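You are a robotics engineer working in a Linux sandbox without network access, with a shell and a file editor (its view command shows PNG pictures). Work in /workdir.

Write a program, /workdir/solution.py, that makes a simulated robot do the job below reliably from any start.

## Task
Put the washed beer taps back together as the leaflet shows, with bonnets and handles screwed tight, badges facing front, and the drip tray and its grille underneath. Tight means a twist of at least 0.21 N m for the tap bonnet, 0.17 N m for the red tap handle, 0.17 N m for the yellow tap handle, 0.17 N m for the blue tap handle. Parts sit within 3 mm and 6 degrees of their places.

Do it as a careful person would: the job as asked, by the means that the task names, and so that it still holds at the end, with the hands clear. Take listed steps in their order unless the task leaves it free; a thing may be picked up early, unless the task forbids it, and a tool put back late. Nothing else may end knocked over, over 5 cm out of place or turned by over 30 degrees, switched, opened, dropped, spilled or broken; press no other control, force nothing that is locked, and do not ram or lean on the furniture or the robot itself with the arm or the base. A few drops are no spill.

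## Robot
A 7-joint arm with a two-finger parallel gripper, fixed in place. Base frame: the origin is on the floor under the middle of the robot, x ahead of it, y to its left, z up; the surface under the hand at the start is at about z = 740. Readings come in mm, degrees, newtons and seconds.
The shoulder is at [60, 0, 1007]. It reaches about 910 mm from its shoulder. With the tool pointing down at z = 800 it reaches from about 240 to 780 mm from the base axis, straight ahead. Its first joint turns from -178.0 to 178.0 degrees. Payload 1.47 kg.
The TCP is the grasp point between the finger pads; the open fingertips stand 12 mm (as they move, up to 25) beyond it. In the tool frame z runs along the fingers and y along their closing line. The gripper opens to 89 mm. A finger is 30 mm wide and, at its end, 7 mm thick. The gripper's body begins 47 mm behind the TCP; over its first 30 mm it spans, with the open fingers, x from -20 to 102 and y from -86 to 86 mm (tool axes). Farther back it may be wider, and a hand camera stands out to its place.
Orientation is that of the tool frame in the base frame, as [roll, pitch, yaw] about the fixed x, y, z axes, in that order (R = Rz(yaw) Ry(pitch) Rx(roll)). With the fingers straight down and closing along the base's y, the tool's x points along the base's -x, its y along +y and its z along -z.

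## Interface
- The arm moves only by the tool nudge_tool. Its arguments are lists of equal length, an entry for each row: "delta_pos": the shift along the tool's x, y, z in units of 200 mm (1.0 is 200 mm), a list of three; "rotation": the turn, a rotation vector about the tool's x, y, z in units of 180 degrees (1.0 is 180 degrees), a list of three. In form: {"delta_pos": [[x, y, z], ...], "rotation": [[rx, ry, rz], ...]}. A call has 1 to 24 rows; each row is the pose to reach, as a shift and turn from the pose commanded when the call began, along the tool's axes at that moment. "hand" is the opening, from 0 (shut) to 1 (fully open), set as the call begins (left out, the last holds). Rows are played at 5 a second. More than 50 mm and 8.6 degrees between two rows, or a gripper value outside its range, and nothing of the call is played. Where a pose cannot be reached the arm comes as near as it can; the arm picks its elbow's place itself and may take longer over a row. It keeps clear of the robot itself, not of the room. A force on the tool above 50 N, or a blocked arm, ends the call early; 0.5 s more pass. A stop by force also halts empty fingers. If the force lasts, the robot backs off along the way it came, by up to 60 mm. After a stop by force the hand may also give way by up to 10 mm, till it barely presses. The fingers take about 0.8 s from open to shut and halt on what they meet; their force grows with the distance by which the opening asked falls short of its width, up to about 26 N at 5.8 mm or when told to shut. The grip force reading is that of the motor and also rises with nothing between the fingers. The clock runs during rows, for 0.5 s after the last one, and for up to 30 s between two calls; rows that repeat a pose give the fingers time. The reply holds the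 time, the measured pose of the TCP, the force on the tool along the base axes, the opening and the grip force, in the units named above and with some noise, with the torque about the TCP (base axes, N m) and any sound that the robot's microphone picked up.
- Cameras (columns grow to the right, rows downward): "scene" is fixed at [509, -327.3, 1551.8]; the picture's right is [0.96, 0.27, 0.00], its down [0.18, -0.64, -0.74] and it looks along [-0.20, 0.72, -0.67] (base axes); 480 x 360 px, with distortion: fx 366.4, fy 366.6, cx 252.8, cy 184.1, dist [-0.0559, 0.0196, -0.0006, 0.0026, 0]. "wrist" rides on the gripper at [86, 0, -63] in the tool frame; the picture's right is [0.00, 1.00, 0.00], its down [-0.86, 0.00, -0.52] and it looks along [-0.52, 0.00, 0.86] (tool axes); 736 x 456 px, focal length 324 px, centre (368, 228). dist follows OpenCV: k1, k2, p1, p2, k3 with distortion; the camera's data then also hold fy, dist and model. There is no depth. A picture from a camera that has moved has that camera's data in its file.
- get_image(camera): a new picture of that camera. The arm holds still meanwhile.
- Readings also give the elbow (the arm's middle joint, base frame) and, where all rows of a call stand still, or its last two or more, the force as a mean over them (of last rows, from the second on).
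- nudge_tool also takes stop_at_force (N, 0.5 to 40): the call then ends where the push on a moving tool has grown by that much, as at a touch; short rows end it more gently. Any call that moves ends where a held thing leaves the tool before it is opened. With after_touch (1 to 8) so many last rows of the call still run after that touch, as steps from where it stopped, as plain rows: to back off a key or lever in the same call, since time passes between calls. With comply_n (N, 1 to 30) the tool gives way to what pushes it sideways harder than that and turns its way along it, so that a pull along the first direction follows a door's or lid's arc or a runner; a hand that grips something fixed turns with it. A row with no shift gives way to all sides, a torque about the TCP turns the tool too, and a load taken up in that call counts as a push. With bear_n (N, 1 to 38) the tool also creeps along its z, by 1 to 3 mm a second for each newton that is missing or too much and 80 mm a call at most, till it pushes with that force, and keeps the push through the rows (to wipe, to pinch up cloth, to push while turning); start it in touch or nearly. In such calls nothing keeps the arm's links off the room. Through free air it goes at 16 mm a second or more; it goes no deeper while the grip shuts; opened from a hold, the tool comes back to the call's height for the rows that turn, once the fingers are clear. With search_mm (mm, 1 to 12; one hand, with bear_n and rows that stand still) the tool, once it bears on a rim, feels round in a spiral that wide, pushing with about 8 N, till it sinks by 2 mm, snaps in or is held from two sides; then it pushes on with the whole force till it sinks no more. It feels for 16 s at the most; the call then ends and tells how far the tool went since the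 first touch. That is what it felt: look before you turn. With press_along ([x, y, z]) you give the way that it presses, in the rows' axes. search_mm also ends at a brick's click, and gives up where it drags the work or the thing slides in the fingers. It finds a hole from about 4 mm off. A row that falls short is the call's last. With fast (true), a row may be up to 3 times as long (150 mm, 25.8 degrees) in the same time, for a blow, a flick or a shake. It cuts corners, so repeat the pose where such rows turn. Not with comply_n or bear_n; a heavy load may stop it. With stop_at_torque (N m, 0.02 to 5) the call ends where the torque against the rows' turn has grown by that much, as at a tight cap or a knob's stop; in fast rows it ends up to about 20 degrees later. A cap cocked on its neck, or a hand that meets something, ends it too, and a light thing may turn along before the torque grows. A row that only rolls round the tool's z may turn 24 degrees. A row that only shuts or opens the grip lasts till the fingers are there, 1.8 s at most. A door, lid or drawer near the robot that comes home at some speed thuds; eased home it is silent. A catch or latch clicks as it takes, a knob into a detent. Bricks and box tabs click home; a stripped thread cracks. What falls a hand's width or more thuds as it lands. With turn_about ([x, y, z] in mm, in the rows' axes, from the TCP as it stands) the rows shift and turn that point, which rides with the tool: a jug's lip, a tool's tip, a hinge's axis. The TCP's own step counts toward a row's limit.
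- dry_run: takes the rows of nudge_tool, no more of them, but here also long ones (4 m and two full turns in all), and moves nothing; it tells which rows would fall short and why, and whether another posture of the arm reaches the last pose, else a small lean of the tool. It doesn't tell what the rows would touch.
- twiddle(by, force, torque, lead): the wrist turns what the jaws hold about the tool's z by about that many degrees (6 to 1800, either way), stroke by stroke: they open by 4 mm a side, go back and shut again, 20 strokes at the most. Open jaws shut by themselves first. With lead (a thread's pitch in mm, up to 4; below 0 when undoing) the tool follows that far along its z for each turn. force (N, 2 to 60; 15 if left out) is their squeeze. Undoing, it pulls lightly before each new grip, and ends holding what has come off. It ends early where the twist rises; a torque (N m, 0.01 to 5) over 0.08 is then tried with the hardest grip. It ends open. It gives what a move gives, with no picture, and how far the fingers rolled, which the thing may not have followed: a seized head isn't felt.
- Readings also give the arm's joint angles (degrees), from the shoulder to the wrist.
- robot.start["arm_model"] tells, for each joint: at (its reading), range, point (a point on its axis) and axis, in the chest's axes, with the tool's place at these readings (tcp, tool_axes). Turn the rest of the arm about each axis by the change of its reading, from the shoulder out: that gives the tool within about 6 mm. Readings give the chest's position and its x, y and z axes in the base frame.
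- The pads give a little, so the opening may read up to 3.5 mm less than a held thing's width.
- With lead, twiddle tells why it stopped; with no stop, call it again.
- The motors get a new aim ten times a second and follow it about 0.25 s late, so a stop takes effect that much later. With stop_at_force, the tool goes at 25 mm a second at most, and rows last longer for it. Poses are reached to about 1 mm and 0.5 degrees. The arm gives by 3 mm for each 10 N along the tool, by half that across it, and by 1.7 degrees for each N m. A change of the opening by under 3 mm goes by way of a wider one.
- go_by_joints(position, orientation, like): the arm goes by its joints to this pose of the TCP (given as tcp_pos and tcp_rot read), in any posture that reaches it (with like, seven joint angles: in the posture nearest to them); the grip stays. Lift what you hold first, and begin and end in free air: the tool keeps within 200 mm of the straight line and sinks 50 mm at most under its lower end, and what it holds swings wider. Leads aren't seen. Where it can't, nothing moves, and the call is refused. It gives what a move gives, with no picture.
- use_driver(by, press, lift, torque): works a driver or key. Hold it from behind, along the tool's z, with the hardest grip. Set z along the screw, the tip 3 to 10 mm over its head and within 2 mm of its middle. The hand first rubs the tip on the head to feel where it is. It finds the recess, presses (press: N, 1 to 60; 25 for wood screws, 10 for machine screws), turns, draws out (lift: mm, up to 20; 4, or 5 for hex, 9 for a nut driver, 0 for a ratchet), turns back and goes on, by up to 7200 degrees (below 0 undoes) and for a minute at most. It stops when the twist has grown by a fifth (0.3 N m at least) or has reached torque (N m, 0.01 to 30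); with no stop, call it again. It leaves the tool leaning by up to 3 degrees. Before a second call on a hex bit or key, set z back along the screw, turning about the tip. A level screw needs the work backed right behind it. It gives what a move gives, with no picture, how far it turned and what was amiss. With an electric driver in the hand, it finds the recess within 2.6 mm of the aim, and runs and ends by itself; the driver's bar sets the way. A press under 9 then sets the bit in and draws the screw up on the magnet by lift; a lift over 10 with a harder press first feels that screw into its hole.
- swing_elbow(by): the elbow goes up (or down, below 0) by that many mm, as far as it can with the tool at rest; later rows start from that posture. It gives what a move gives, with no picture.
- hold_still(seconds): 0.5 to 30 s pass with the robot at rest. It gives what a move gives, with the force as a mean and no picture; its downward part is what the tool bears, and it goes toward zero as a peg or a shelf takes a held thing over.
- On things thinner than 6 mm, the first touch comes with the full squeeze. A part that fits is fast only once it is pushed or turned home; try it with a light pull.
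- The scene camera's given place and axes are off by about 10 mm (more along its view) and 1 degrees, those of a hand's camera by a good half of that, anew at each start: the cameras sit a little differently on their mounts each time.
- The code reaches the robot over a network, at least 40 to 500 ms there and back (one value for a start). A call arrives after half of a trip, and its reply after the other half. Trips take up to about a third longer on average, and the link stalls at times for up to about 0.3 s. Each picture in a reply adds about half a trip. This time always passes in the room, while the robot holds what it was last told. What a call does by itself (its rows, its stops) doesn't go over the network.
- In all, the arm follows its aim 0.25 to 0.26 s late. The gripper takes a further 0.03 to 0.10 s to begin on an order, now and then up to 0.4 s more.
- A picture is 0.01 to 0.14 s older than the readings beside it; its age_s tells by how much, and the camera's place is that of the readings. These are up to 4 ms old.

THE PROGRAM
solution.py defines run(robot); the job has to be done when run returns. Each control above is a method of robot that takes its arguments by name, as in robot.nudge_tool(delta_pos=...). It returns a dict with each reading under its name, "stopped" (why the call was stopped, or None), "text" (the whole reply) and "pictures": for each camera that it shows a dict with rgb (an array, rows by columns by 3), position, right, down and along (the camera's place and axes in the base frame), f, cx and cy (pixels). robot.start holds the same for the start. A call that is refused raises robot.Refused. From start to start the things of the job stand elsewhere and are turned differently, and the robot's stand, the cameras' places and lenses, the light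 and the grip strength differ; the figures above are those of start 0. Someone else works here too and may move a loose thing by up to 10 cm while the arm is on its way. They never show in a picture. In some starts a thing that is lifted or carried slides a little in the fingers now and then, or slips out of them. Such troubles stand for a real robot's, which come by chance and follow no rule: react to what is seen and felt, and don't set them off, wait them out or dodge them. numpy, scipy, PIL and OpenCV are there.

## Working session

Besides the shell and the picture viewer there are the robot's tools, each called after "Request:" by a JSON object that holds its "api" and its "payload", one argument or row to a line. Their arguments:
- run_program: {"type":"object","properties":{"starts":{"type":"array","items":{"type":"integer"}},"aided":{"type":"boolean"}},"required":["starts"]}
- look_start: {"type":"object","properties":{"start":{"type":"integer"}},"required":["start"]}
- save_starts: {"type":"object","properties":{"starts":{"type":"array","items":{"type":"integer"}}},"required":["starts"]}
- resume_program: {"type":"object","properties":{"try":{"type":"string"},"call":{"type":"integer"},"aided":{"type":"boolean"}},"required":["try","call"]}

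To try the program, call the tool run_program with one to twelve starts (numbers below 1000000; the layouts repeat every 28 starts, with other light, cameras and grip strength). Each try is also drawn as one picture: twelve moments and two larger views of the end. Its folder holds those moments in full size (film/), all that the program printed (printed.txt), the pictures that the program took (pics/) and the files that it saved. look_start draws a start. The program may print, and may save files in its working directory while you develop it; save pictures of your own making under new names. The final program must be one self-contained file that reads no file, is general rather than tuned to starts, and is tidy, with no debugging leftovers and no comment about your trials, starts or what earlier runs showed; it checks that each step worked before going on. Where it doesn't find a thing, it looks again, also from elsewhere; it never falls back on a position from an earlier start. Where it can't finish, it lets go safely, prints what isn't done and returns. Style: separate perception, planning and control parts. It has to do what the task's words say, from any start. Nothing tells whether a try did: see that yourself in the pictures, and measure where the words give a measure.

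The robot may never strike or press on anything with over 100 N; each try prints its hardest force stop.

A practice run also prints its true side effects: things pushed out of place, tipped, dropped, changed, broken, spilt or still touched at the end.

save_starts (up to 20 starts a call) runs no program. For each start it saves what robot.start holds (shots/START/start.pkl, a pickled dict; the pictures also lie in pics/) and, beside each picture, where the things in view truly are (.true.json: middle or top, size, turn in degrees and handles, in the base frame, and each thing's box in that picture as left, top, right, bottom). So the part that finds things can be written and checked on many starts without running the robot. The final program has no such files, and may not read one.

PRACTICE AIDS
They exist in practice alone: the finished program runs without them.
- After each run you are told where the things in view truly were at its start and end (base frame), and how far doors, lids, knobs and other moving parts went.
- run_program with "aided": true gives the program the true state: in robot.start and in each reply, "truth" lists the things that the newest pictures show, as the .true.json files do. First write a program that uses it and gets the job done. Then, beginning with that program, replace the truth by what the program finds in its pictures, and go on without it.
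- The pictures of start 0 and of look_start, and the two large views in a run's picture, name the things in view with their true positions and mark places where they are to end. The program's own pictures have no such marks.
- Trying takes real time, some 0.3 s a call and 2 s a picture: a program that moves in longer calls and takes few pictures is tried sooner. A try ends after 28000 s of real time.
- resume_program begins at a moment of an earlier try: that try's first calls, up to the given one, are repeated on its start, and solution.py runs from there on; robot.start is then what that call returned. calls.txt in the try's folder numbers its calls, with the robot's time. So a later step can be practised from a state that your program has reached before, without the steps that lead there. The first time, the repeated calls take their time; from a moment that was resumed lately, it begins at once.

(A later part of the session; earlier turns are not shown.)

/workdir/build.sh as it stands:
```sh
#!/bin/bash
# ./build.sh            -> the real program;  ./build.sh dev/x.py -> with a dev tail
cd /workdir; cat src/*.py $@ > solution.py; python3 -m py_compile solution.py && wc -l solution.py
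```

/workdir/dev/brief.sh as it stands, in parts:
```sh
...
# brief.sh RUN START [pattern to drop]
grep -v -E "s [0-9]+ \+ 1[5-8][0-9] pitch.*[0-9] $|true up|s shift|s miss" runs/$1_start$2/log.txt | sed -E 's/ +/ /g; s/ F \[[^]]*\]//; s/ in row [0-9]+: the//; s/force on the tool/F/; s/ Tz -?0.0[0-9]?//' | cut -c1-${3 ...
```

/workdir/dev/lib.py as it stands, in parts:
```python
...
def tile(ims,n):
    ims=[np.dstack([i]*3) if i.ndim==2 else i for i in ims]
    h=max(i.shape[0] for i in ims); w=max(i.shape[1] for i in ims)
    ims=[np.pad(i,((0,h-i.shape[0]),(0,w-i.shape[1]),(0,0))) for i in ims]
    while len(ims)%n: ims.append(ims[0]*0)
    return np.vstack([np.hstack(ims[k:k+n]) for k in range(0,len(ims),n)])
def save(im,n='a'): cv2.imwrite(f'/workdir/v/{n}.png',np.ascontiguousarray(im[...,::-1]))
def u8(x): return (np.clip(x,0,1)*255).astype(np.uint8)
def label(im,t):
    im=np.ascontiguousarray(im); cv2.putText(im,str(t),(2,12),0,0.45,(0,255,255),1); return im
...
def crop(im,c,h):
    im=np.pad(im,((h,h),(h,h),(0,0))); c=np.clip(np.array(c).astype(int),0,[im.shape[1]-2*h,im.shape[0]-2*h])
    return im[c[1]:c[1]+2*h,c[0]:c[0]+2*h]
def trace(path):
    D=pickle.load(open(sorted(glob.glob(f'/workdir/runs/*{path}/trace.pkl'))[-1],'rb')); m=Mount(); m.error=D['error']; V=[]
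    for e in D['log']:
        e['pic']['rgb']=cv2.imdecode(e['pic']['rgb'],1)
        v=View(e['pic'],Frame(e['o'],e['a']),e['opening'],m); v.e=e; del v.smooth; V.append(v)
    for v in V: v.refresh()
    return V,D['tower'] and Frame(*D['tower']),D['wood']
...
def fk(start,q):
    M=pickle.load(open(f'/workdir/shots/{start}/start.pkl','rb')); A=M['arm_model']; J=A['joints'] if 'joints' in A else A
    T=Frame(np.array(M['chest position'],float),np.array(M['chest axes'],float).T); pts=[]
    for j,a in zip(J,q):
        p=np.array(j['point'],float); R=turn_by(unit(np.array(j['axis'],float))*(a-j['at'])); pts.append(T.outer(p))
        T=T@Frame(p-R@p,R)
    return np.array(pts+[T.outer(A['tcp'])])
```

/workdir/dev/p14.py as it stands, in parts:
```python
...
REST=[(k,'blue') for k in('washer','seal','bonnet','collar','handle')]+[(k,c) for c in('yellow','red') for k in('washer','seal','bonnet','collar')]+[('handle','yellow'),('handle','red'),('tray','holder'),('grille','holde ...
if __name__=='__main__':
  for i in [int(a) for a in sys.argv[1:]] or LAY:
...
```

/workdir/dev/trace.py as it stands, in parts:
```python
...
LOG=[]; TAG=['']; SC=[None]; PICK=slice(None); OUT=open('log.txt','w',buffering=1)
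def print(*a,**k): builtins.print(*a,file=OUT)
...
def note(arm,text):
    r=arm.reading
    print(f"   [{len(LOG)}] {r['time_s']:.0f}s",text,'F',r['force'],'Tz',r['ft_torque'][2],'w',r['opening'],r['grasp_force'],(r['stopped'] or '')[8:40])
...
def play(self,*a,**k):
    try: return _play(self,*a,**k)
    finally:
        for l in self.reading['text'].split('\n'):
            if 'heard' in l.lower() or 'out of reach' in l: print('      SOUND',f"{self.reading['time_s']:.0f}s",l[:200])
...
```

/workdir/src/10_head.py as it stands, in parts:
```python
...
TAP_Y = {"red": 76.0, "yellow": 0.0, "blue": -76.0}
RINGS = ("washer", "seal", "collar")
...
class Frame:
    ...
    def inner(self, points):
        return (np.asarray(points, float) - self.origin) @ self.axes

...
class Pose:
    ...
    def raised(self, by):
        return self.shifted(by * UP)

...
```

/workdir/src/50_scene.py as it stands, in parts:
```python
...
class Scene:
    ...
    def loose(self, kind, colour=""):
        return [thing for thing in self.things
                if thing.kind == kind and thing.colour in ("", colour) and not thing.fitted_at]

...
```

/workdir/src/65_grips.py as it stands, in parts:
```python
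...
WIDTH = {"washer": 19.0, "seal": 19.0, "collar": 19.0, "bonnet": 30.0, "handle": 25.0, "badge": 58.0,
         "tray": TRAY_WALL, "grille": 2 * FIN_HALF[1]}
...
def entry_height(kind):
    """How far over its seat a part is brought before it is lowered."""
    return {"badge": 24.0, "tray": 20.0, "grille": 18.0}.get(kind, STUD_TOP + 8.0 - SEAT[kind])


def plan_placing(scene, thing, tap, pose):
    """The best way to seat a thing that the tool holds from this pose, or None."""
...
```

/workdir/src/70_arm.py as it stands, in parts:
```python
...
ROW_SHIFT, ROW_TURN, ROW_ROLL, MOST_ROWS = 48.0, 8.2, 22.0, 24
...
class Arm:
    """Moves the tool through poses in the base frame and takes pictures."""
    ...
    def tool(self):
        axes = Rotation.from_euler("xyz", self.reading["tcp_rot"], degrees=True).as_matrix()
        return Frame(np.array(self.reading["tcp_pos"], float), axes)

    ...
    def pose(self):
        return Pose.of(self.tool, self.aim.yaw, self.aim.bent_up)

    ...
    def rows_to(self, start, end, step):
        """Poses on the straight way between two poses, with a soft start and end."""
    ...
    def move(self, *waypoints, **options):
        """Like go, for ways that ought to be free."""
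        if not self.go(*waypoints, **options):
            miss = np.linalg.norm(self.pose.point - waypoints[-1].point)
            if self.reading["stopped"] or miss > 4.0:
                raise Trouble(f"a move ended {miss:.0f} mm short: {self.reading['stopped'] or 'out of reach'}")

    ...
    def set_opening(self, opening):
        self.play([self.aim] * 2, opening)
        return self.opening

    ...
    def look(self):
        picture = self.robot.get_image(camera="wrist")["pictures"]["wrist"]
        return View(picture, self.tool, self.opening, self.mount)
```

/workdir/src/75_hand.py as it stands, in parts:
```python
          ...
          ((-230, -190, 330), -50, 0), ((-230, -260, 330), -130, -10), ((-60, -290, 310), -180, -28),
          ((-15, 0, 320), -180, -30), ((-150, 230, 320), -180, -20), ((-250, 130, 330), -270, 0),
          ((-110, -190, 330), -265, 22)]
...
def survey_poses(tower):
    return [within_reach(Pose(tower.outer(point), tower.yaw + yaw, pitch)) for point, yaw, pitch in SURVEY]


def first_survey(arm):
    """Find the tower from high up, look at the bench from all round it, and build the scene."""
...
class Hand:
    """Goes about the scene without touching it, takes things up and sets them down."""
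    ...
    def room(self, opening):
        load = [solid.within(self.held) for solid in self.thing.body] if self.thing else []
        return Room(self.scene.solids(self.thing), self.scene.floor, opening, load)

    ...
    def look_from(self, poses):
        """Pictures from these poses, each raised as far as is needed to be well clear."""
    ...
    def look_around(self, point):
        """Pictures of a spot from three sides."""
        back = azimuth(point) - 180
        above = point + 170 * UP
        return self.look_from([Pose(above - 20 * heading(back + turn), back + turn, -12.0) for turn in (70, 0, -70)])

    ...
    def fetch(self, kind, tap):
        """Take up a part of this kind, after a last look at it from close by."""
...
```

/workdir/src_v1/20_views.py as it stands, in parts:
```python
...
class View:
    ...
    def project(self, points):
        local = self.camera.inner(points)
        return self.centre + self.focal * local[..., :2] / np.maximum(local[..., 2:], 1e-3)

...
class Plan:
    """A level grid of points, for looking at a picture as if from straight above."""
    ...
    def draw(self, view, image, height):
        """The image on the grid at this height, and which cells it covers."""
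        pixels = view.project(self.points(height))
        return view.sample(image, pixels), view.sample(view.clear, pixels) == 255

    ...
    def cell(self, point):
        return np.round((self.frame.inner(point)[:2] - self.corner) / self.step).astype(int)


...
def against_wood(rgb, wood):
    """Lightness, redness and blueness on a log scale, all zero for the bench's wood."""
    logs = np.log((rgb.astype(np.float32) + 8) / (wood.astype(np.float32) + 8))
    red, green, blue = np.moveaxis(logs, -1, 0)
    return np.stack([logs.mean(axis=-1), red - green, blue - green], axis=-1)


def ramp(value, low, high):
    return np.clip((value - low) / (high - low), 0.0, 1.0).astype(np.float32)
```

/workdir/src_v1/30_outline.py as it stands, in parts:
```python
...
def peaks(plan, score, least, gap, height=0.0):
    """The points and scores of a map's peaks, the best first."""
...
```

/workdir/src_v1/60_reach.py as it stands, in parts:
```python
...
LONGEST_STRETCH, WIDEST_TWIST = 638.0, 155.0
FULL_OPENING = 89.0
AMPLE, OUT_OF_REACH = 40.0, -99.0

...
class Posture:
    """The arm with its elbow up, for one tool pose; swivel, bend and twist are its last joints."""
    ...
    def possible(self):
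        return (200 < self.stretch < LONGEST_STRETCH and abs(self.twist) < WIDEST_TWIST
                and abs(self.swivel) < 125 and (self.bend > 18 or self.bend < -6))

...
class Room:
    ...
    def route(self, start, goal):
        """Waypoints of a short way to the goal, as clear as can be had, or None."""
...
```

```bash
cd /workdir; sed -i "s/J=A\['joints'\] if 'joints' in A else A/J=[dict(point=p,axis=x,at=t) for p,x,t in zip(A['point'],A['axis'],A['at'])]/" dev/lib.py
python3 - <<'E'
import sys; sys.path.insert(0,'dev')
from lib import *
print(fk(12,[78.3, 37.1, 30.1, 160.8, 61.1, -82.2, 3.9]).round().tolist())
print(fk(12,[99.4, 21.4, 14.1, 164.0, 68.4, -66.4, 2.9]).round().tolist())
print(fk(12,[23.8, 24.6, 6.6, 173.3, 27.9, -72.2, 6.9]).round().tolist())
E
```

```text
[[60.0, 0.0, 1007.0], [60.0, 0.0, 1007.0], [96.0, 173.0, 1241.0], [77.0, 214.0, 1213.0], [-25.0, 182.0, 879.0], [-25.0, 182.0, 879.0], [61.0, 269.0, 896.0], [156.0, 358.0, 821.0]]
[[60.0, 0.0, 1007.0], [60.0, 0.0, 1007.0], [42.0, 106.0, 1280.0], [22.0, 150.0, 1261.0], [-25.0, 183.0, 915.0], [-25.0, 183.0, 915.0], [61.0, 269.0, 932.0], [156.0, 358.0, 857.0]]
[[60.0, 0.0, 1007.0], [60.0, 0.0, 1007.0], [171.0, 49.0, 1273.0], [212.0, 74.0, 1252.0], [177.0, 73.0, 902.0], [177.0, 73.0, 902.0], [300.0, 81.0, 909.0], [423.0, 79.0, 824.0]]
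```

```bash
cd /workdir; python3 - <<'E'
import re
p='src/75_hand.py'; s=open(p).read()
s=s.replace("((-15, 0, 320), -180, -30)","((-15, 0, 375), -180, -27)")
open(p,'w').write(s)
p='src/60_reach.py'; s=open(p).read()
s=s.replace("""        return (200 < self.stretch < LONGEST_STRETCH and abs(self.twist) < WIDEST_TWIST
""","""        clear_of_body = np.linalg.norm(self.wrist[:2] - BODY_MIDDLE) > BODY_RADIUS or self.wrist[2] > BODY_TOP
        return (clear_of_body and 200 < self.stretch < LONGEST_STRETCH and abs(self.twist) < WIDEST_TWIST
""").replace("FULL_OPENING = 89.0\n","BODY_MIDDLE, BODY_RADIUS, BODY_TOP = (-100.0, 0.0), 228.0, 1150.0\nFULL_OPENING = 89.0\n")
open(p,'w').write(s)
E
cat > dev/x6.py <<'E'
def _run(robot):
    arm=Arm(robot); scene=first_survey(arm); hand=Hand(arm,scene)
    rng=np.random.default_rng(int(abs(robot.start['tcp_pos'][0])*10+abs(robot.start['force'][0])*1000))
    taps=list(TAP_Y)
    for kind in ('badge',rng.choice(RINGS),'bonnet','handle','bonnet','collar','badge'):
        tap=taps[rng.integers(3)]
        while not scene.loose(kind,tap): tap=taps[rng.integers(3)]
        try:
            hand.fetch(kind,tap); thing=hand.thing; TAG[0]='held'; arm.look()
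            placing=plan_placing(scene,thing,tap,arm.pose) if not setattr(thing,'frame',arm.tool@hand.held) else None
            way=hand.room(arm.opening).route(arm.aim,placing.pose.raised(entry_height(kind)))
            rows=[]
            for w in way: rows+=arm.rows_to(rows[-1] if rows else arm.aim,w,ROW_SHIFT)
            k=int(len(rows)*rng.uniform(0.35,0.9))
            for i in range(0,k,8): arm.play(rows[i:min(i+8,k)])
            hand.thing=None
            try: arm.play(rows[k:k+3]+rows[k:k+3][-1:]*3,WIDTH[kind]+14)
            except Slipped: pass
            scene.things.remove(thing); note(arm,f'DROP {thing.name} from {scene.tower.inner(arm.tool.origin)}')
            TAG[0]='survey '+thing.name; n=len(LOG); hand.look_from(survey_poses(scene.tower))
            ts=[t for e in LOG[n:] for t in e['truth'] or [] if kind in t['name'] and thing.colour in t['name']]
            old=[o.middle for o in scene.things if o.kind==kind]+DROPPED
            ts=[t for t in ts if all(np.linalg.norm(t['centre']-o)>6 for o in old)]
            if not ts: print('  GONE'); continue
            t=ts[-1]; DROPPED.append(np.array(t['centre'])); print('  LIES',t['name'],scene.tower.inner(t['centre']),t['yaw'],t['tilt'],t['foot_top_z'])
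            if t['centre'][2]>700:
                TAG[0]='close '+thing.name; hand.look_around(np.array(t['centre']))
        except Trouble as e:
            note(arm,f'TROUBLE {e}'); hand.thing=None; arm.set_opening(arm.opening+8); arm.move(arm.aim.raised(30))
DROPPED=[]
E
./build.sh dev/trace.py dev/x6.py
```

```text
1989 solution.py
```

Request:
{"api": "run_program", "payload": {
  "starts": [112,115,118,121,124,127,133,136],
  "aided": true
}}

```text
start 112: the program ran to its end; ended at 569 s after 318 calls; force stops 0; side effects: none; picture: runs/027_start112/film.png
truly, at the start (base frame, mm): ball washer middle [440.0, 317.0, 745.0], turned 11.0 degrees; seal ring middle [511.0, 457.0, 744.0], turned -159.0 degrees; brass collar middle [361.0, 174.0, 746.0], turned -163.0 degrees; red badge middle [86.0, 649.0, 785.0], turned -46.0 degrees; ball washer middle [478.0, 433.0, 745.0], turned 169.0 degrees; seal ring middle [341.0, 216.0, 744.0], turned -75.0 degrees; brass collar middle [389.0, 72.0, 746.0], turned -39.0 degrees; yellow badge middle [144.0, 704.0, 785.0], turned -46.0 degrees; ball washer middle [280.0, 197.0, 745.0], turned -133.0 degrees; seal ring middle [462.0, 514.0, 744.0], turned -165.0 degrees; brass collar middle [456.0, 266.0, 746.0], turned 18.0 degrees; blue badge middle [29.0, 594.0, 785.0], turned -46.0 degrees; drip tray middle [186.0, 345.0, 752.0], turned -41.0 degrees; drip grille middle [559.0, 308.0, 751.0], turned -41.0 degrees; tap bonnet middle [387.0, 265.0, 755.0], turned 136.0 degrees; red tap handle middle [182.0, 586.0, 796.0], turned -173.0 degrees
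truly, at the end (base frame, mm): ball washer middle [440.0, 317.0, 745.0], turned 11.0 degrees; seal ring middle [511.0, 457.0, 744.0], turned -159.0 degrees; brass collar middle [219.0, 293.0, 753.0], turned 114.0 degrees; red badge middle [232.0, 429.0, 751.0], turned -84.0 degrees; ball washer middle [478.0, 433.0, 745.0], turned 169.0 degrees; seal ring middle [208.0, 313.0, 748.0], turned 44.0 degrees; brass collar middle [389.0, 72.0, 746.0], turned -39.0 degrees; yellow badge middle [144.0, 703.0, 785.0], turned -46.0 degrees; ball washer middle [280.0, 197.0, 745.0], turned -133.0 degrees; seal ring middle [462.0, 514.0, 744.0], turned -165.0 degrees; brass collar middle [456.0, 266.0, 746.0], turned 18.0 degrees; blue badge middle [353.0, 476.0, 944.0], turned 25.0 degrees; drip tray middle [186.0, 345.0, 752.0], turned -41.0 degrees; drip grille middle [559.0, 308.0, 751.0], turned -41.0 degrees; tap bonnet middle [271.0, 369.0, 755.0], turned -132.0 degrees; red tap handle middle [182.0, 586.0, 796.0], turned -173.0 degrees

start 115: the program ran to its end; ended at 512 s after 272 calls; force stops 0; side effects: none; picture: runs/027_start115/film.png
truly, at the start (base frame, mm): ball washer middle [542.0, -84.0, 745.0], turned -173.0 degrees; seal ring middle [474.0, -53.0, 744.0], turned 55.0 degrees; brass collar middle [404.0, -179.0, 746.0], turned -22.0 degrees; red badge middle [556.0, 417.0, 785.0], turned -84.0 degrees; ball washer middle [503.0, -139.0, 745.0], turned 13.0 degrees; seal ring middle [589.0, -307.0, 744.0], turned -68.0 degrees; brass collar middle [511.0, 241.0, 746.0], turned 2.0 degrees; yellow badge middle [636.0, 426.0, 785.0], turned -84.0 degrees; ball washer middle [607.0, -55.0, 745.0], turned -107.0 degrees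; seal ring middle [558.0, -233.0, 744.0], turned 132.0 degrees; brass collar middle [425.0, -107.0, 746.0], turned 114.0 degrees; blue badge middle [477.0, 408.0, 785.0], turned -84.0 degrees; drip tray middle [485.0, 98.0, 752.0], turned -103.0 degrees; drip grille middle [752.0, -153.0, 751.0], turned -90.0 degrees; tap bonnet middle [669.0, -30.0, 755.0], turned 92.0 degrees; red tap handle middle [564.0, 319.0, 796.0], turned 92.0 degrees
truly, at the end (base frame, mm): ball washer middle [542.0, -84.0, 745.0], turned -173.0 degrees; seal ring middle [474.0, -53.0, 744.0], turned 55.0 degrees; brass collar middle [542.0, 21.0, 749.0], turned 34.0 degrees; red badge middle [1042.0, 215.0, 746.0], turned 14.0 degrees; ball washer middle [503.0, -139.0, 745.0], turned 13.0 degrees; seal ring middle [499.0, -183.0, 744.0], turned 7.0 degrees; brass collar middle [511.0, 241.0, 746.0], turned 2.0 degrees; yellow badge middle [635.0, 426.0, 785.0], turned -84.0 degrees; ball washer middle [611.0, -58.0, 745.0], turned -100.0 degrees; seal ring middle [558.0, -233.0, 744.0], turned 132.0 degrees; brass collar middle [425.0, -107.0, 746.0], turned 114.0 degrees; blue badge middle [650.0, 264.0, 753.0], turned 40.0 degrees; drip tray middle [484.0, 98.0, 752.0], turned -103.0 degrees; drip grille middle [752.0, -153.0, 751.0], turned -90.0 degrees; tap bonnet middle [669.0, -30.0, 755.0], turned 92.0 degrees; red tap handle middle [564.0, 319.0, 796.0], turned 92.0 degrees

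start 118: the program ran to its end; ended at 576 s after 284 calls; force stops 0; side effects: none; picture: runs/027_start118/film.png
truly, at the start (base frame, mm): ball washer middle [494.0, -290.0, 745.0], turned 172.0 degrees; seal ring middle [423.0, -271.0, 744.0], turned -25.0 degrees; brass collar middle [652.0, -354.0, 746.0], turned 40.0 degrees; red badge middle [615.0, 344.0, 785.0], turned -92.0 degrees; ball washer middle [454.0, -133.0, 745.0], turned 118.0 degrees; seal ring middle [562.0, -196.0, 744.0], turned 41.0 degrees; brass collar middle [516.0, -128.0, 746.0], turned 123.0 degrees; yellow badge middle [695.0, 341.0, 785.0], turned -92.0 degrees; ball washer middle [697.0, -83.0, 745.0], turned 157.0 degrees; seal ring middle [810.0, -28.0, 744.0], turned -107.0 degrees; brass collar middle [477.0, -245.0, 746.0], turned -154.0 degrees; blue badge middle [535.0, 347.0, 785.0], turned -92.0 degrees; drip tray middle [486.0, 33.0, 752.0], turned -89.0 degrees; drip grille middle [753.0, -233.0, 751.0], turned -105.0 degrees; tap bonnet middle [568.0, -82.0, 755.0], turned 58.0 degrees; red tap handle middle [546.0, 230.0, 796.0], turned 87.0 degrees
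truly, at the end (base frame, mm): ball washer middle [494.0, -290.0, 745.0], turned 172.0 degrees; seal ring middle [423.0, -271.0, 744.0], turned -25.0 degrees; brass collar middle [592.0, -218.0, 746.0], turned 6.0 degrees; red badge middle [462.0, 348.0, 746.0], turned -50.0 degrees; ball washer middle [454.0, -133.0, 745.0], turned 118.0 degrees; seal ring middle [562.0, -196.0, 744.0], turned 41.0 degrees; brass collar middle [516.0, -128.0, 746.0], turned 123.0 degrees; yellow badge middle [572.0, 281.0, 746.0], turned -105.0 degrees; ball washer middle [697.0, -83.0, 745.0], turned 157.0 degrees; seal ring middle [810.0, -28.0, 744.0], turned -107.0 degrees; brass collar middle [683.0, 10.0, 751.0], turned -108.0 degrees; blue badge middle [535.0, 347.0, 785.0], turned -92.0 degrees; drip tray middle [486.0, 33.0, 752.0], turned -89.0 degrees; drip grille middle [753.0, -233.0, 751.0], turned -105.0 degrees; tap bonnet middle [568.0, -82.0, 755.0], turned 58.0 degrees; red tap handle middle [546.0, 230.0, 796.0], turned 87.0 degrees

start 121: the program ran to its end; ended at 426 s after 232 calls; force stops 0; side effects: none; picture: runs/027_start121/film.png
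truly, at the start (base frame, mm): ball washer middle [603.0, -153.0, 745.0], turned 63.0 degrees; seal ring middle [473.0, -233.0, 744.0], turned 18.0 degrees; brass collar middle [544.0, -201.0, 746.0], turned 69.0 degrees; red badge middle [575.0, 326.0, 785.0], turned -88.0 degrees; ball washer middle [700.0, -400.0, 745.0], turned 71.0 degrees; seal ring middle [509.0, -281.0, 744.0], turned 148.0 degrees; brass collar middle [479.0, -358.0, 746.0], turned 40.0 degrees; yellow badge middle [655.0, 329.0, 785.0], turned -88.0 degrees; ball washer middle [478.0, -173.0, 745.0], turned -135.0 degrees; seal ring middle [560.0, -150.0, 744.0], turned -78.0 degrees; brass collar middle [545.0, -367.0, 746.0], turned 95.0 degrees; blue badge middle [495.0, 323.0, 785.0], turned -88.0 degrees; drip tray middle [459.0, -28.0, 752.0], turned -92.0 degrees; drip grille middle [786.0, -231.0, 751.0], turned -94.0 degrees; tap bonnet middle [666.0, -165.0, 755.0], turned 67.0 degrees; red tap handle middle [527.0, 192.0, 796.0], turned 129.0 degrees
truly, at the end (base frame, mm): ball washer middle [525.0, -272.0, 749.0], turned 41.0 degrees; seal ring middle [492.0, 32.0, 753.0], turned -99.0 degrees; brass collar middle [544.0, -199.0, 746.0], turned 68.0 degrees; red badge middle [589.0, -173.0, 746.0], turned -156.0 degrees; ball washer middle [700.0, -400.0, 745.0], turned 71.0 degrees; seal ring middle [509.0, -281.0, 744.0], turned 148.0 degrees; brass collar middle [477.0, -360.0, 746.0], turned 41.0 degrees; yellow badge middle [655.0, 329.0, 785.0], turned -88.0 degrees; ball washer middle [478.0, -173.0, 745.0], turned -135.0 degrees; seal ring middle [543.0, -156.0, 744.0], turned -91.0 degrees; brass collar middle [545.0, -367.0, 746.0], turned 95.0 degrees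; blue badge middle [644.0, -133.0, 749.0], turned 110.0 degrees; drip tray middle [459.0, -28.0, 752.0], turned -92.0 degrees; drip grille middle [786.0, -231.0, 751.0], turned -94.0 degrees; tap bonnet middle [666.0, -166.0, 755.0], turned 67.0 degrees; red tap handle middle [527.0, 193.0, 796.0], turned 129.0 degrees

start 124: the program ran to its end; ended at 482 s after 269 calls; force stops 0; side effects: tap badge on the floor; picture: runs/027_start124/film.png
truly, at the start (base frame, mm): ball washer middle [364.0, 304.0, 745.0], turned 135.0 degrees; seal ring middle [551.0, 110.0, 744.0], turned 7.0 degrees; brass collar middle [434.0, 182.0, 746.0], turned -141.0 degrees; red badge middle [78.0, 639.0, 785.0], turned -35.0 degrees; ball washer middle [123.0, 303.0, 745.0], turned 137.0 degrees; brass collar middle [317.0, 232.0, 746.0], turned -176.0 degrees; yellow badge middle [123.0, 705.0, 785.0], turned -35.0 degrees; ball washer middle [513.0, 183.0, 745.0], turned 29.0 degrees; seal ring middle [567.0, 175.0, 744.0], turned -5.0 degrees; brass collar middle [358.0, 135.0, 746.0], turned -23.0 degrees; blue badge middle [32.0, 574.0, 785.0], turned -35.0 degrees; drip tray middle [208.0, 354.0, 752.0], turned -54.0 degrees; drip grille middle [607.0, 346.0, 751.0], turned -61.0 degrees; tap bonnet middle [411.0, 347.0, 755.0], turned 130.0 degrees; red tap handle middle [145.0, 554.0, 796.0], turned 147.0 degrees; tap bonnet middle [403.0, 249.0, 755.0], turned 150.0 degrees
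truly, at the end (base frame, mm): ball washer middle [364.0, 304.0, 745.0], turned 132.0 degrees; seal ring middle [551.0, 110.0, 744.0], turned 7.0 degrees; brass collar middle [434.0, 182.0, 746.0], turned -141.0 degrees; red badge middle [149.0, 631.0, 755.0], turned -48.0 degrees; ball washer middle [123.0, 303.0, 745.0], turned 137.0 degrees; brass collar middle [285.0, 358.0, 748.0], turned 174.0 degrees; yellow badge middle [123.0, 705.0, 785.0], turned -35.0 degrees; ball washer middle [513.0, 183.0, 745.0], turned 29.0 degrees; seal ring middle [379.0, 323.0, 744.0], turned -42.0 degrees; brass collar middle [358.0, 135.0, 746.0], turned -23.0 degrees; drip tray middle [208.0, 354.0, 752.0], turned -55.0 degrees; drip grille middle [607.0, 346.0, 751.0], turned -61.0 degrees; tap bonnet middle [411.0, 347.0, 755.0], turned 130.0 degrees; red tap handle middle [145.0, 554.0, 796.0], turned 149.0 degrees; tap bonnet middle [237.0, 453.0, 760.0], turned -142.0 degrees; yellow tap handle middle [187.0, 616.0, 796.0], turned 146.0 degrees

start 127: the program ran to its end; ended at 590 s after 289 calls; force stops 0; side effects: none; picture: runs/027_start127/film.png
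truly, at the start (base frame, mm): ball washer middle [516.0, 253.0, 745.0], turned 29.0 degrees; seal ring middle [484.0, 442.0, 744.0], turned -64.0 degrees; brass collar middle [632.0, 284.0, 746.0], turned -127.0 degrees; red badge middle [154.0, 728.0, 785.0], turned -52.0 degrees; ball washer middle [373.0, 357.0, 745.0], turned 146.0 degrees; seal ring middle [422.0, 312.0, 744.0], turned -76.0 degrees; brass collar middle [440.0, 183.0, 746.0], turned 35.0 degrees; yellow badge middle [217.0, 777.0, 785.0], turned -52.0 degrees; ball washer middle [661.0, 229.0, 745.0], turned -18.0 degrees; seal ring middle [543.0, 312.0, 744.0], turned -41.0 degrees; brass collar middle [549.0, 153.0, 746.0], turned 38.0 degrees; blue badge middle [90.0, 679.0, 785.0], turned -52.0 degrees; drip tray middle [246.0, 436.0, 752.0], turned -36.0 degrees; drip grille middle [633.0, 444.0, 751.0], turned -46.0 degrees; tap bonnet middle [481.0, 343.0, 755.0], turned 123.0 degrees; red tap handle middle [196.0, 626.0, 796.0], turned 136.0 degrees
truly, at the end (base frame, mm): ball washer middle [516.0, 253.0, 745.0], turned 29.0 degrees; seal ring middle [484.0, 442.0, 744.0], turned -64.0 degrees; brass collar middle [632.0, 284.0, 746.0], turned -127.0 degrees; red badge middle [284.0, 674.0, 758.0], turned -11.0 degrees; ball washer middle [373.0, 357.0, 745.0], turned 146.0 degrees; seal ring middle [487.0, 310.0, 744.0], turned -92.0 degrees; brass collar middle [440.0, 183.0, 746.0], turned 35.0 degrees; yellow badge middle [217.0, 777.0, 785.0], turned -52.0 degrees; ball washer middle [661.0, 229.0, 745.0], turned -18.0 degrees; seal ring middle [543.0, 312.0, 744.0], turned -41.0 degrees; brass collar middle [398.0, 343.0, 746.0], turned 64.0 degrees; blue badge middle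 [180.0, 463.0, 761.0], turned 98.0 degrees; drip tray middle [246.0, 435.0, 752.0], turned -36.0 degrees; drip grille middle [633.0, 444.0, 751.0], turned -46.0 degrees; tap bonnet middle [320.0, 401.0, 759.0], turned 155.0 degrees; red tap handle middle [243.0, 533.0, 753.0], turned 87.0 degrees

start 133: the program ran to its end; ended at 565 s after 283 calls; force stops 0; side effects: tap bonnet on the floor; tap badge on the floor; picture: runs/027_start133/film.png
truly, at the start (base frame, mm): ball washer middle [254.0, -405.0, 745.0], turned 25.0 degrees; brass collar middle [390.0, -274.0, 746.0], turned -29.0 degrees; red badge middle [704.0, -4.0, 785.0], turned -140.0 degrees; ball washer middle [365.0, -573.0, 745.0], turned -108.0 degrees; seal ring middle [284.0, -312.0, 744.0], turned 33.0 degrees; brass collar middle [339.0, -240.0, 746.0], turned -31.0 degrees; yellow badge middle [755.0, -66.0, 785.0], turned -140.0 degrees; ball washer middle [317.0, -426.0, 745.0], turned 170.0 degrees; seal ring middle [317.0, -548.0, 744.0], turned 51.0 degrees; brass collar middle [629.0, -444.0, 746.0], turned 73.0 degrees; blue badge middle [652.0, 57.0, 785.0], turned -140.0 degrees; drip tray middle [503.0, -152.0, 752.0], turned -138.0 degrees; drip grille middle [508.0, -543.0, 751.0], turned -128.0 degrees; tap bonnet middle [401.0, -386.0, 755.0], turned 16.0 degrees; red tap handle middle [700.0, -127.0, 796.0], turned 45.0 degrees; tap bonnet middle [478.0, -390.0, 755.0], turned 41.0 degrees
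truly, at the end (base frame, mm): ball washer middle [254.0, -405.0, 745.0], turned 25.0 degrees; brass collar middle [441.0, -253.0, 746.0], turned 19.0 degrees; red badge middle [715.0, -208.0, 756.0], turned 105.0 degrees; ball washer middle [365.0, -573.0, 745.0], turned -108.0 degrees; seal ring middle [284.0, -312.0, 744.0], turned 33.0 degrees; brass collar middle [339.0, -240.0, 746.0], turned -32.0 degrees; ball washer middle [560.0, -196.0, 750.0], turned -178.0 degrees; seal ring middle [317.0, -548.0, 744.0], turned 51.0 degrees; brass collar middle [629.0, -444.0, 746.0], turned 73.0 degrees; blue badge middle [652.0, 57.0, 785.0], turned -140.0 degrees; drip tray middle [505.0, -149.0, 752.0], turned -138.0 degrees; drip grille middle [508.0, -543.0, 751.0], turned -128.0 degrees; red tap handle middle [700.0, -126.0, 796.0], turned 48.0 degrees; tap bonnet middle [479.0, -392.0, 755.0], turned 44.0 degrees; yellow tap handle middle [709.0, -146.0, 765.0], turned 93.0 degrees; tap bonnet middle [423.0, -386.0, 755.0], turned -107.0 degrees

start 136: the program ran to its end; ended at 526 s after 270 calls; force stops 0; side effects: none; picture: runs/027_start136/film.png
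truly, at the start (base frame, mm): ball washer middle [308.0, 231.0, 745.0], turned 0.0 degrees; seal ring middle [480.0, 349.0, 744.0], turned -70.0 degrees; brass collar middle [359.0, 384.0, 746.0], turned -11.0 degrees; red badge middle [79.0, 690.0, 785.0], turned -53.0 degrees; ball washer middle [454.0, 484.0, 745.0], turned -82.0 degrees; seal ring middle [266.0, 378.0, 744.0], turned 135.0 degrees; brass collar middle [319.0, 702.0, 746.0], turned 60.0 degrees; yellow badge middle [143.0, 738.0, 785.0], turned -53.0 degrees; ball washer middle [372.0, 140.0, 745.0], turned 146.0 degrees; seal ring middle [539.0, 206.0, 744.0], turned -52.0 degrees; brass collar middle [447.0, 132.0, 746.0], turned -42.0 degrees; blue badge middle [16.0, 642.0, 785.0], turned -53.0 degrees; drip tray middle [170.0, 373.0, 752.0], turned -48.0 degrees; drip grille middle [541.0, 387.0, 751.0], turned -45.0 degrees; tap bonnet middle [347.0, 318.0, 755.0], turned 136.0 degrees; red tap handle middle [81.0, 545.0, 796.0], turned 131.0 degrees
truly, at the end (base frame, mm): ball washer middle [308.0, 231.0, 745.0], turned 0.0 degrees; seal ring middle [480.0, 349.0, 744.0], turned -70.0 degrees; brass collar middle [294.0, 452.0, 754.0], turned -174.0 degrees; red badge middle [262.0, 836.0, 746.0], turned -169.0 degrees; ball washer middle [454.0, 484.0, 745.0], turned -82.0 degrees; seal ring middle [266.0, 378.0, 744.0], turned 135.0 degrees; brass collar middle [319.0, 702.0, 746.0], turned 60.0 degrees; yellow badge middle [168.0, 572.0, 761.0], turned 21.0 degrees; ball washer middle [372.0, 140.0, 745.0], turned 146.0 degrees; seal ring middle [539.0, 206.0, 744.0], turned -52.0 degrees; brass collar middle [269.0, 411.0, 751.0], turned -27.0 degrees; blue badge middle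 [15.0, 642.0, 785.0], turned -53.0 degrees; drip tray middle [170.0, 372.0, 752.0], turned -48.0 degrees; drip grille middle [541.0, 387.0, 751.0], turned -45.0 degrees; tap bonnet middle [348.0, 317.0, 755.0], turned 138.0 degrees; red tap handle middle [79.0, 545.0, 796.0], turned 131.0 degrees
```

```bash
cd /workdir; for s in 112 115 118 121 124 127 133 136; do echo == $s; grep -E "DROP|LIES|GONE|TROUBLE|CRASH|Error|missing" runs/027_start$s/log.txt | sed -E 's/ F \[.*//; s/ +/ /g; s/\[[0-9]+\] [0-9]+s//; s/\.[0-9]//g' | tr '\n' ' ' | sed 's/DROP/\n/g' | cut -c1-170; echo; done
```

```text
== 112
tower [360 523. 740. ] 448 mount [-0 4 -3 0 0 -0] missing []   
 red badge from [ -8 76. 300]  LIES red badge [-148 30 11. ] -71 90 [745, 757]   
 seal from [-73 -0 292. ]  LIES seal ring [-256 -40 8. ] 44 180 [744, 752]   
 bonnet from [-142 -29 292]  LIES tap bonnet [-172 -45 15. ] -132 90 [736, 773]   
 blue handle from [-164 -31 320]  GONE   
 bonnet from [-141 -94 290]  GONE   
 collar from [-140 -21 291]  LIES brass collar [-262 -62 13. ] 114 90 [740, 766]   
 blue badge from [-43 -76 335]  LIES blue badge [-38 -27 204. ] 25 64 [911, 977] 

== 115
tower [725 115 740] -01 mount [ 2 -3 -8 -0 0 0] missing []   
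 blue badge from [-84 -69. 373]  LIES blue badge [-75 148 12] 39 78 [734, 772]   
 seal from [-139 -247 212]  LIES seal ring [-226 -298 3] 7 0 [740, 748]   
 bonnet from [-71 2 301]  GONE   
 yellow handle from [-153 124 286]  GONE   
 bonnet from [-106. -7 298]  GONE   
 collar from [-139 -13 289]  LIES brass collar [-183 -94 8] 34 90 [737, 761]   
 red badge from [-44 76 334. ]  LIES red badge [316 99 5] 14 90 [740, 752] 

== 118
tower [724 65 739] -02 mount [ 9 3 3 -0 0. -0] missing []   
 red badge from [-25 75 315]  LIES red badge [-263. 282 6] -50 90 [740, 752]   
 collar from [-147 48 283. ]  LIES brass collar [-41 -55 11] -108 0 [745, 757]   
 bonnet from [-159 -175 226]  GONE   
 yellow handle from [-161 124 379]  GONE   
 bonnet from [-229 -127 205]  GONE   
 collar from [-137 -160 228]  LIES brass collar [-132 -283 6] 6 0 [740, 752]   
 yellow badge from [-47 11 334]  LIES yellow badge [-153. 215 6] -105 90 [740, 752] 

== 121
tower [725 15 740] 01 mount [-1 -1 0 0 -0 0] missing []   
 red badge from [-23 75 360]  LIES red badge [-113 -164 5] -121 90 [740, 752]   
 seal from [-189. -107 241]  LIES seal ring [-233 16 12] -99 90 [740, 766]   
 bonnet from [-71 75 306]  GONE   TROUBLE it slipped out of the fingers   
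 bonnet from [-168. -132 236]  GONE   TROUBLE the fingers met something on their way down to it   
 blue badge from [-41 -72 324]  LIES blue badge [ -81 -148 8] 110 92 [739, 759] 

== 124
tower [360 522 740] 448 mount [ 3 -5 6 1 -0 -0] missing []   
 blue badge from [-98 -66 380]  LIES blue badge [-1244 192 -734] 146 90 [0, 12]   
 seal from [-105 -83 290]  LIES seal ring [-128 -154 3] -42 0 [740, 748]   
 bonnet from [-70 75. 301]  LIES tap bonnet [-136 38 19] -142 0 [745, 774]   
 blue handle from [-71 -77 352]  GONE   TROUBLE it slipped out of the fingers   
 collar from [-145 -29 279]  LIES brass collar [-169 -63 7] 174 17 [739, 758]   
 red badge from [ -8 74 378]  LIES red badge [-73 226 14] -48 95 [737, 773] 

== 127
tower [431 593 739] 449 mount [ 1 -0 -1. -0 0 -0] missing []   
 red badge from [-16 101 349. ]  LIES red badge [-47 160 18] -11 101 [735, 780]   
 seal from [-174. -139 229]  LIES seal ring [-161 -240. 4] -92 0 [740, 748]   
 bonnet from [-168 -125. 258]  GONE   
 red handle from [-72 71 351]  LIES red tap handle [-176 90 13] 87 92 [734, 772]   
 bonnet from [-160. -72 264]  LIES tap bonnet [-214 -57 19] 155 180 [744, 773]   
 collar from [-155. -51 268]  LIES brass collar [-200 -153 6] 64 0 [740, 752]   
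 blue badge from [-104 -41 364]  LIES blue badge [-270 85 21] 98 104 [739, 783] 

== 133
tower [ 629 -325 739] -448 mount [ 2 1 2 -0 0 -0] missing []   
 red badge from [-43 77 333]  LIES red badge [-38 142 20] 111 89 [749, 772]   
 washer from [-72 76 291]  LIES ball washer [-140 42 10] -178 0 [745, 755]   
 bonnet from [-142 -86 301. ]  LIES tap bonnet [-1581. -383 -724] 172 90 [-7, 36]   
 yellow handle from [-71 -1. 379]  GONE   
 bonnet from [-163 -53 257]  GONE   
 collar from [-161 -42 266]  LIES brass collar [-184 -81 6] 19 0 [740, 752]   
 yellow badge from [-27 -0 315]  LIES yellow badge [-576 132 -733] 63 90 [0, 12] 

== 136
tower [325 558 740. ] 452 mount [-1 2 -5 0. -0 -0] missing []   
 yellow badge from [-40 12 340]  LIES yellow badge [-95 127 21. ] 22 88 [753, 768]   
 collar from [-136 -39 290]  LIES brass collar [-144 -64 11. ] -27 0 [745, 757]   
 bonnet from [-140 -79 270. ]  GONE   
 blue handle from [-152 -65 355]  GONE   TROUBLE the fingers met something on their way down to it   
 collar from [-67 35. 310]  LIES brass collar [-97 -53 14. ] -174 90 [742, 766]   
 red badge from [ -9 76. 301. ]  LIES red badge [151 240 6. ] -169 90 [740, 752] 
```

```bash
cd /workdir
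cat > dev/p20.py <<'E'
import sys; sys.path.insert(0,'dev')
from lib import *
def groups(V):
    G=[]
    for k,v in enumerate(V):
        if not G or G[-1][0]!=v.e['tag']: G.append((v.e['tag'],[]))
        G[-1][1].append(v)
    return G
def novelty(before,after,wood,plan,height):
    maps=[]
    for view in after:
        old=min(before,key=lambda o:np.linalg.norm(o.eye-view.eye))
        if np.linalg.norm(old.eye-view.eye)>6: continue
        (a,seen_a),(b,seen_b)=(plan.draw(v,against_wood(v.smooth,wood),height) for v in (old,view))
        seen=seen_a&seen_b
        if seen.sum()<100: continue
        a=a+np.median((b-a)[seen],axis=0)
        k=np.ones((3,3),np.uint8)
        change=np.maximum(np.maximum(b-cv2.dilate(a,k),cv2.erode(a,k)-b),0)
        sc=np.float32([0.25,0.12,0.18])
        odd=ramp(np.linalg.norm(b/np.float32([0.6,0.12,0.18]),axis=-1),0.5,1.0)
        maps.append(np.where(seen,cv2.blur(ramp(np.linalg.norm(change/sc,axis=-1),0.3,1.0)*odd,(7,7)),np.nan))
    maps=np.array(maps); n=np.isfinite(maps).sum(0)
    return np.nansum(maps,axis=0)/(n+0.7)
if __name__=='__main__':
    ims=[]
    for s in sys.argv[1:]:
        V,T,w=trace(f'027_start{s}'); G=groups(V); ref=G[0][1][-10:]
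        last=[g for t,g in G if t.startswith('survey')][-1]
        plan=Plan(T,(-400,220),(-560,520),1.5)
        N=np.max([novelty(ref,last,w,plan,h) for h in (6,18)],axis=0)
        rgb=np.nanmedian([np.where(plan.draw(v,v.rgb,6)[1][...,None],plan.draw(v,v.rgb,6)[0],np.nan) for v in last],axis=0)
        rgb=np.nan_to_num(rgb).astype(np.uint8).copy()
        for k,(p,sc) in enumerate(peaks(plan,N,0.2,35)[:14]):
            c=tuple(int(x) for x in plan.cell(p)); cv2.circle(rgb,c,16,(255,0,255),1); cv2.putText(rgb,f"{sc:.2f}"[1:],(c[0]+10,c[1]-10),0,0.4,(0,0,255),1)
        ims+=[label(rgb,s),u8(N*1.3)]
    save(tile(ims,4))
E
python3 dev/p20.py 112 115 118 133 2>&1 | grep -v -i warn
```

```text
  rgb=np.nanmedian([np.where(plan.draw(v,v.rgb,6)[1][...,None],plan.draw(v,v.rgb,6)[0],np.nan) for v in last],axis=0)
```

View /workdir/v/a.png

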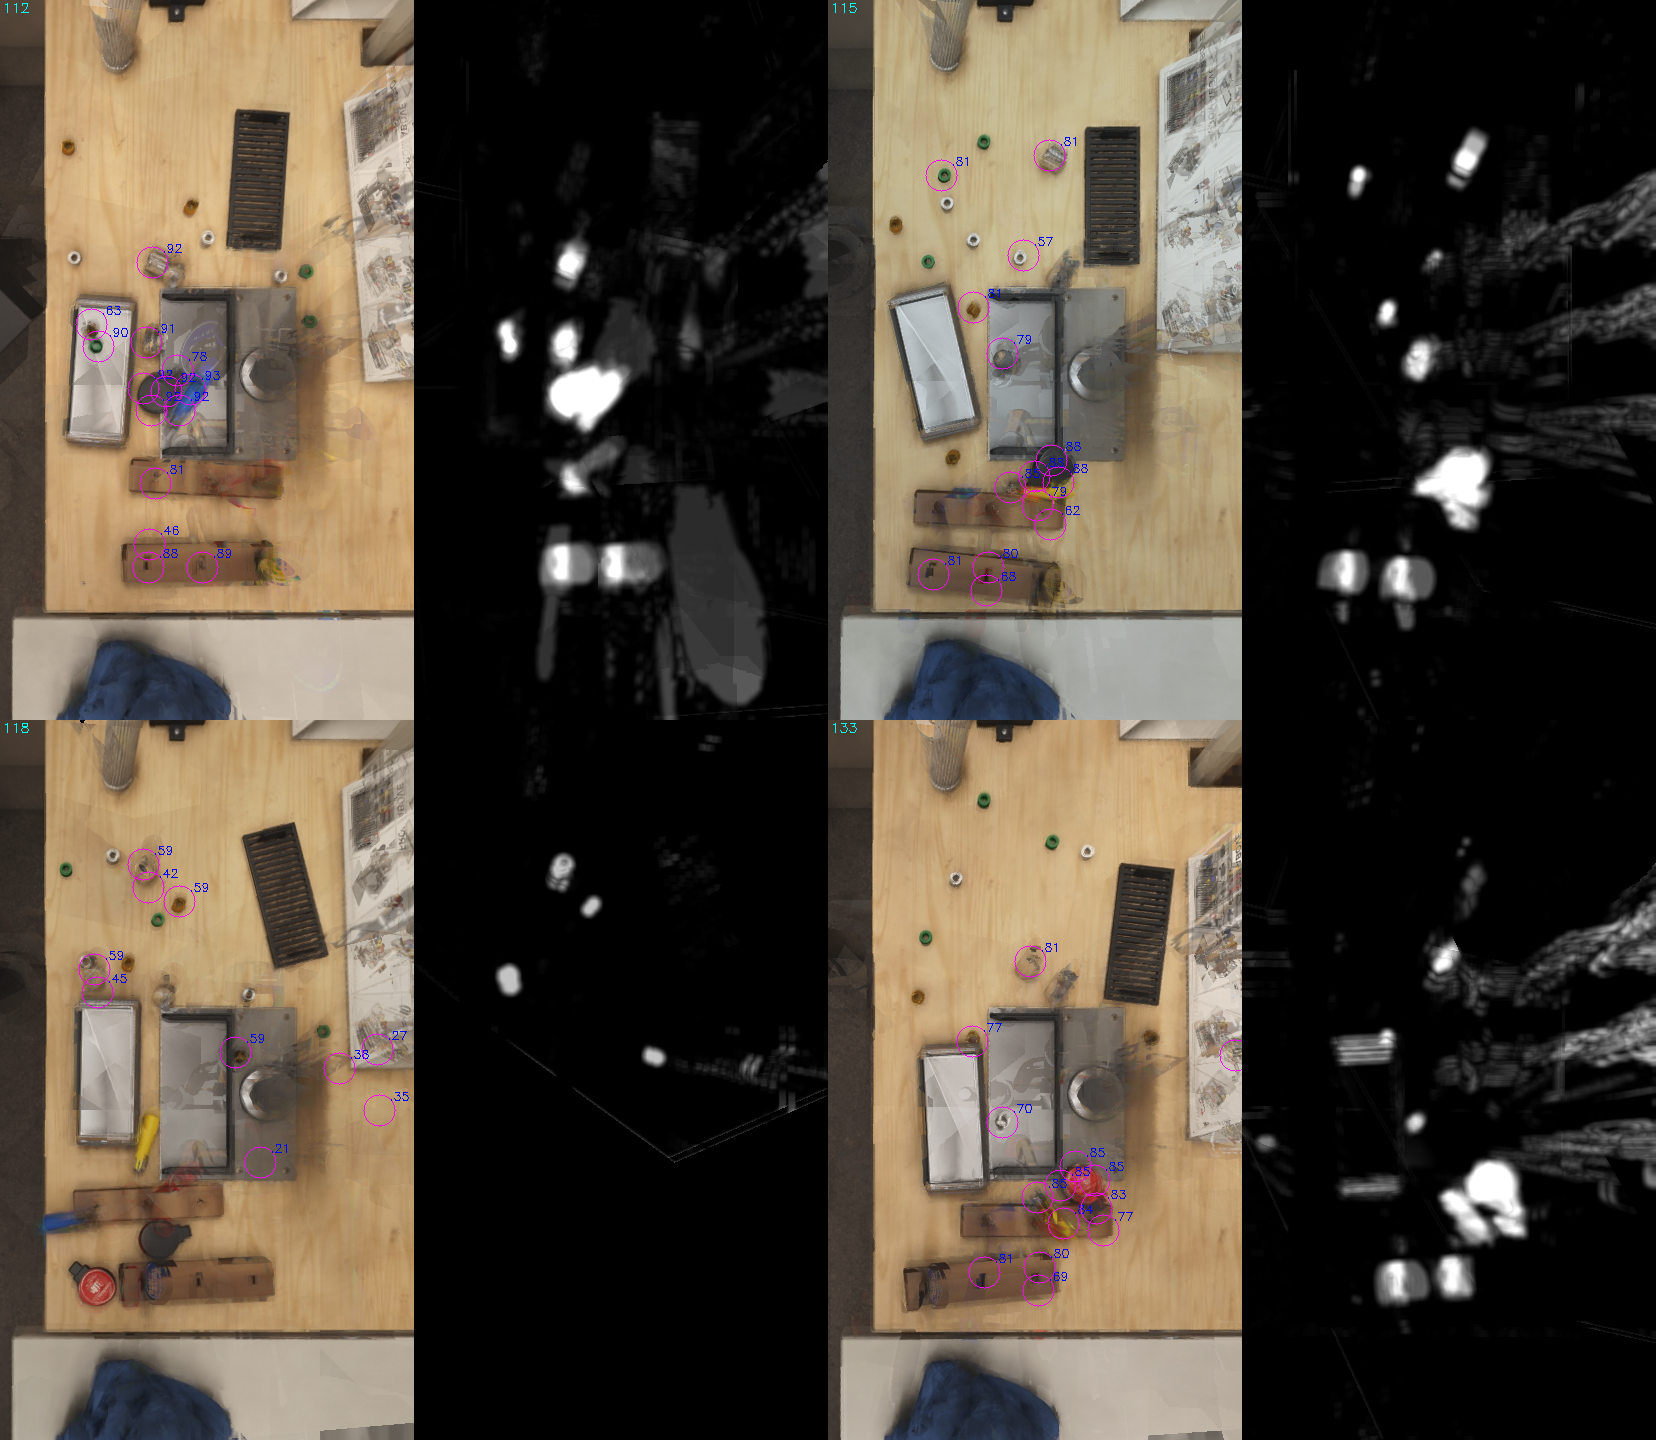

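```bash
cd /workdir; cat > dev/p21.py <<'E'
import sys; sys.path.insert(0,'dev')
from p20 import *
ims=[]
for s,want in ((112,'bonnet'),(127,'bonnet'),(127,'red handle'),(118,'yellow badge'),(115,'blue badge'),(121,'seal'),(115,'collar'),(127,'blue badge')):
    V,T,w=trace(f'027_start{s}'); G=groups(V)
    g=[g for t,g in G if t=='close '+want][0]
    c=np.mean([v.tool.origin for v in g],axis=0); 
    ts=[t for v in g for t in v.e['truth'] if want.split()[-1] in t['name']]
    t=min(ts,key=lambda t:np.linalg.norm((t['centre']-c)[:2]))
    for v in g:
        h=30 if want in('bonnet','seal','collar') else 60
        ims.append(label(cv2.resize(crop(v.rgb,v.project(np.array(t['centre'])),h),(240,240),interpolation=cv2.INTER_CUBIC),f"{s} {want} {np.linalg.norm(v.eye-t['centre']):.0f}"))
save(tile(ims,6))
E
python3 dev/p21.py
```

```text
(no output)
```

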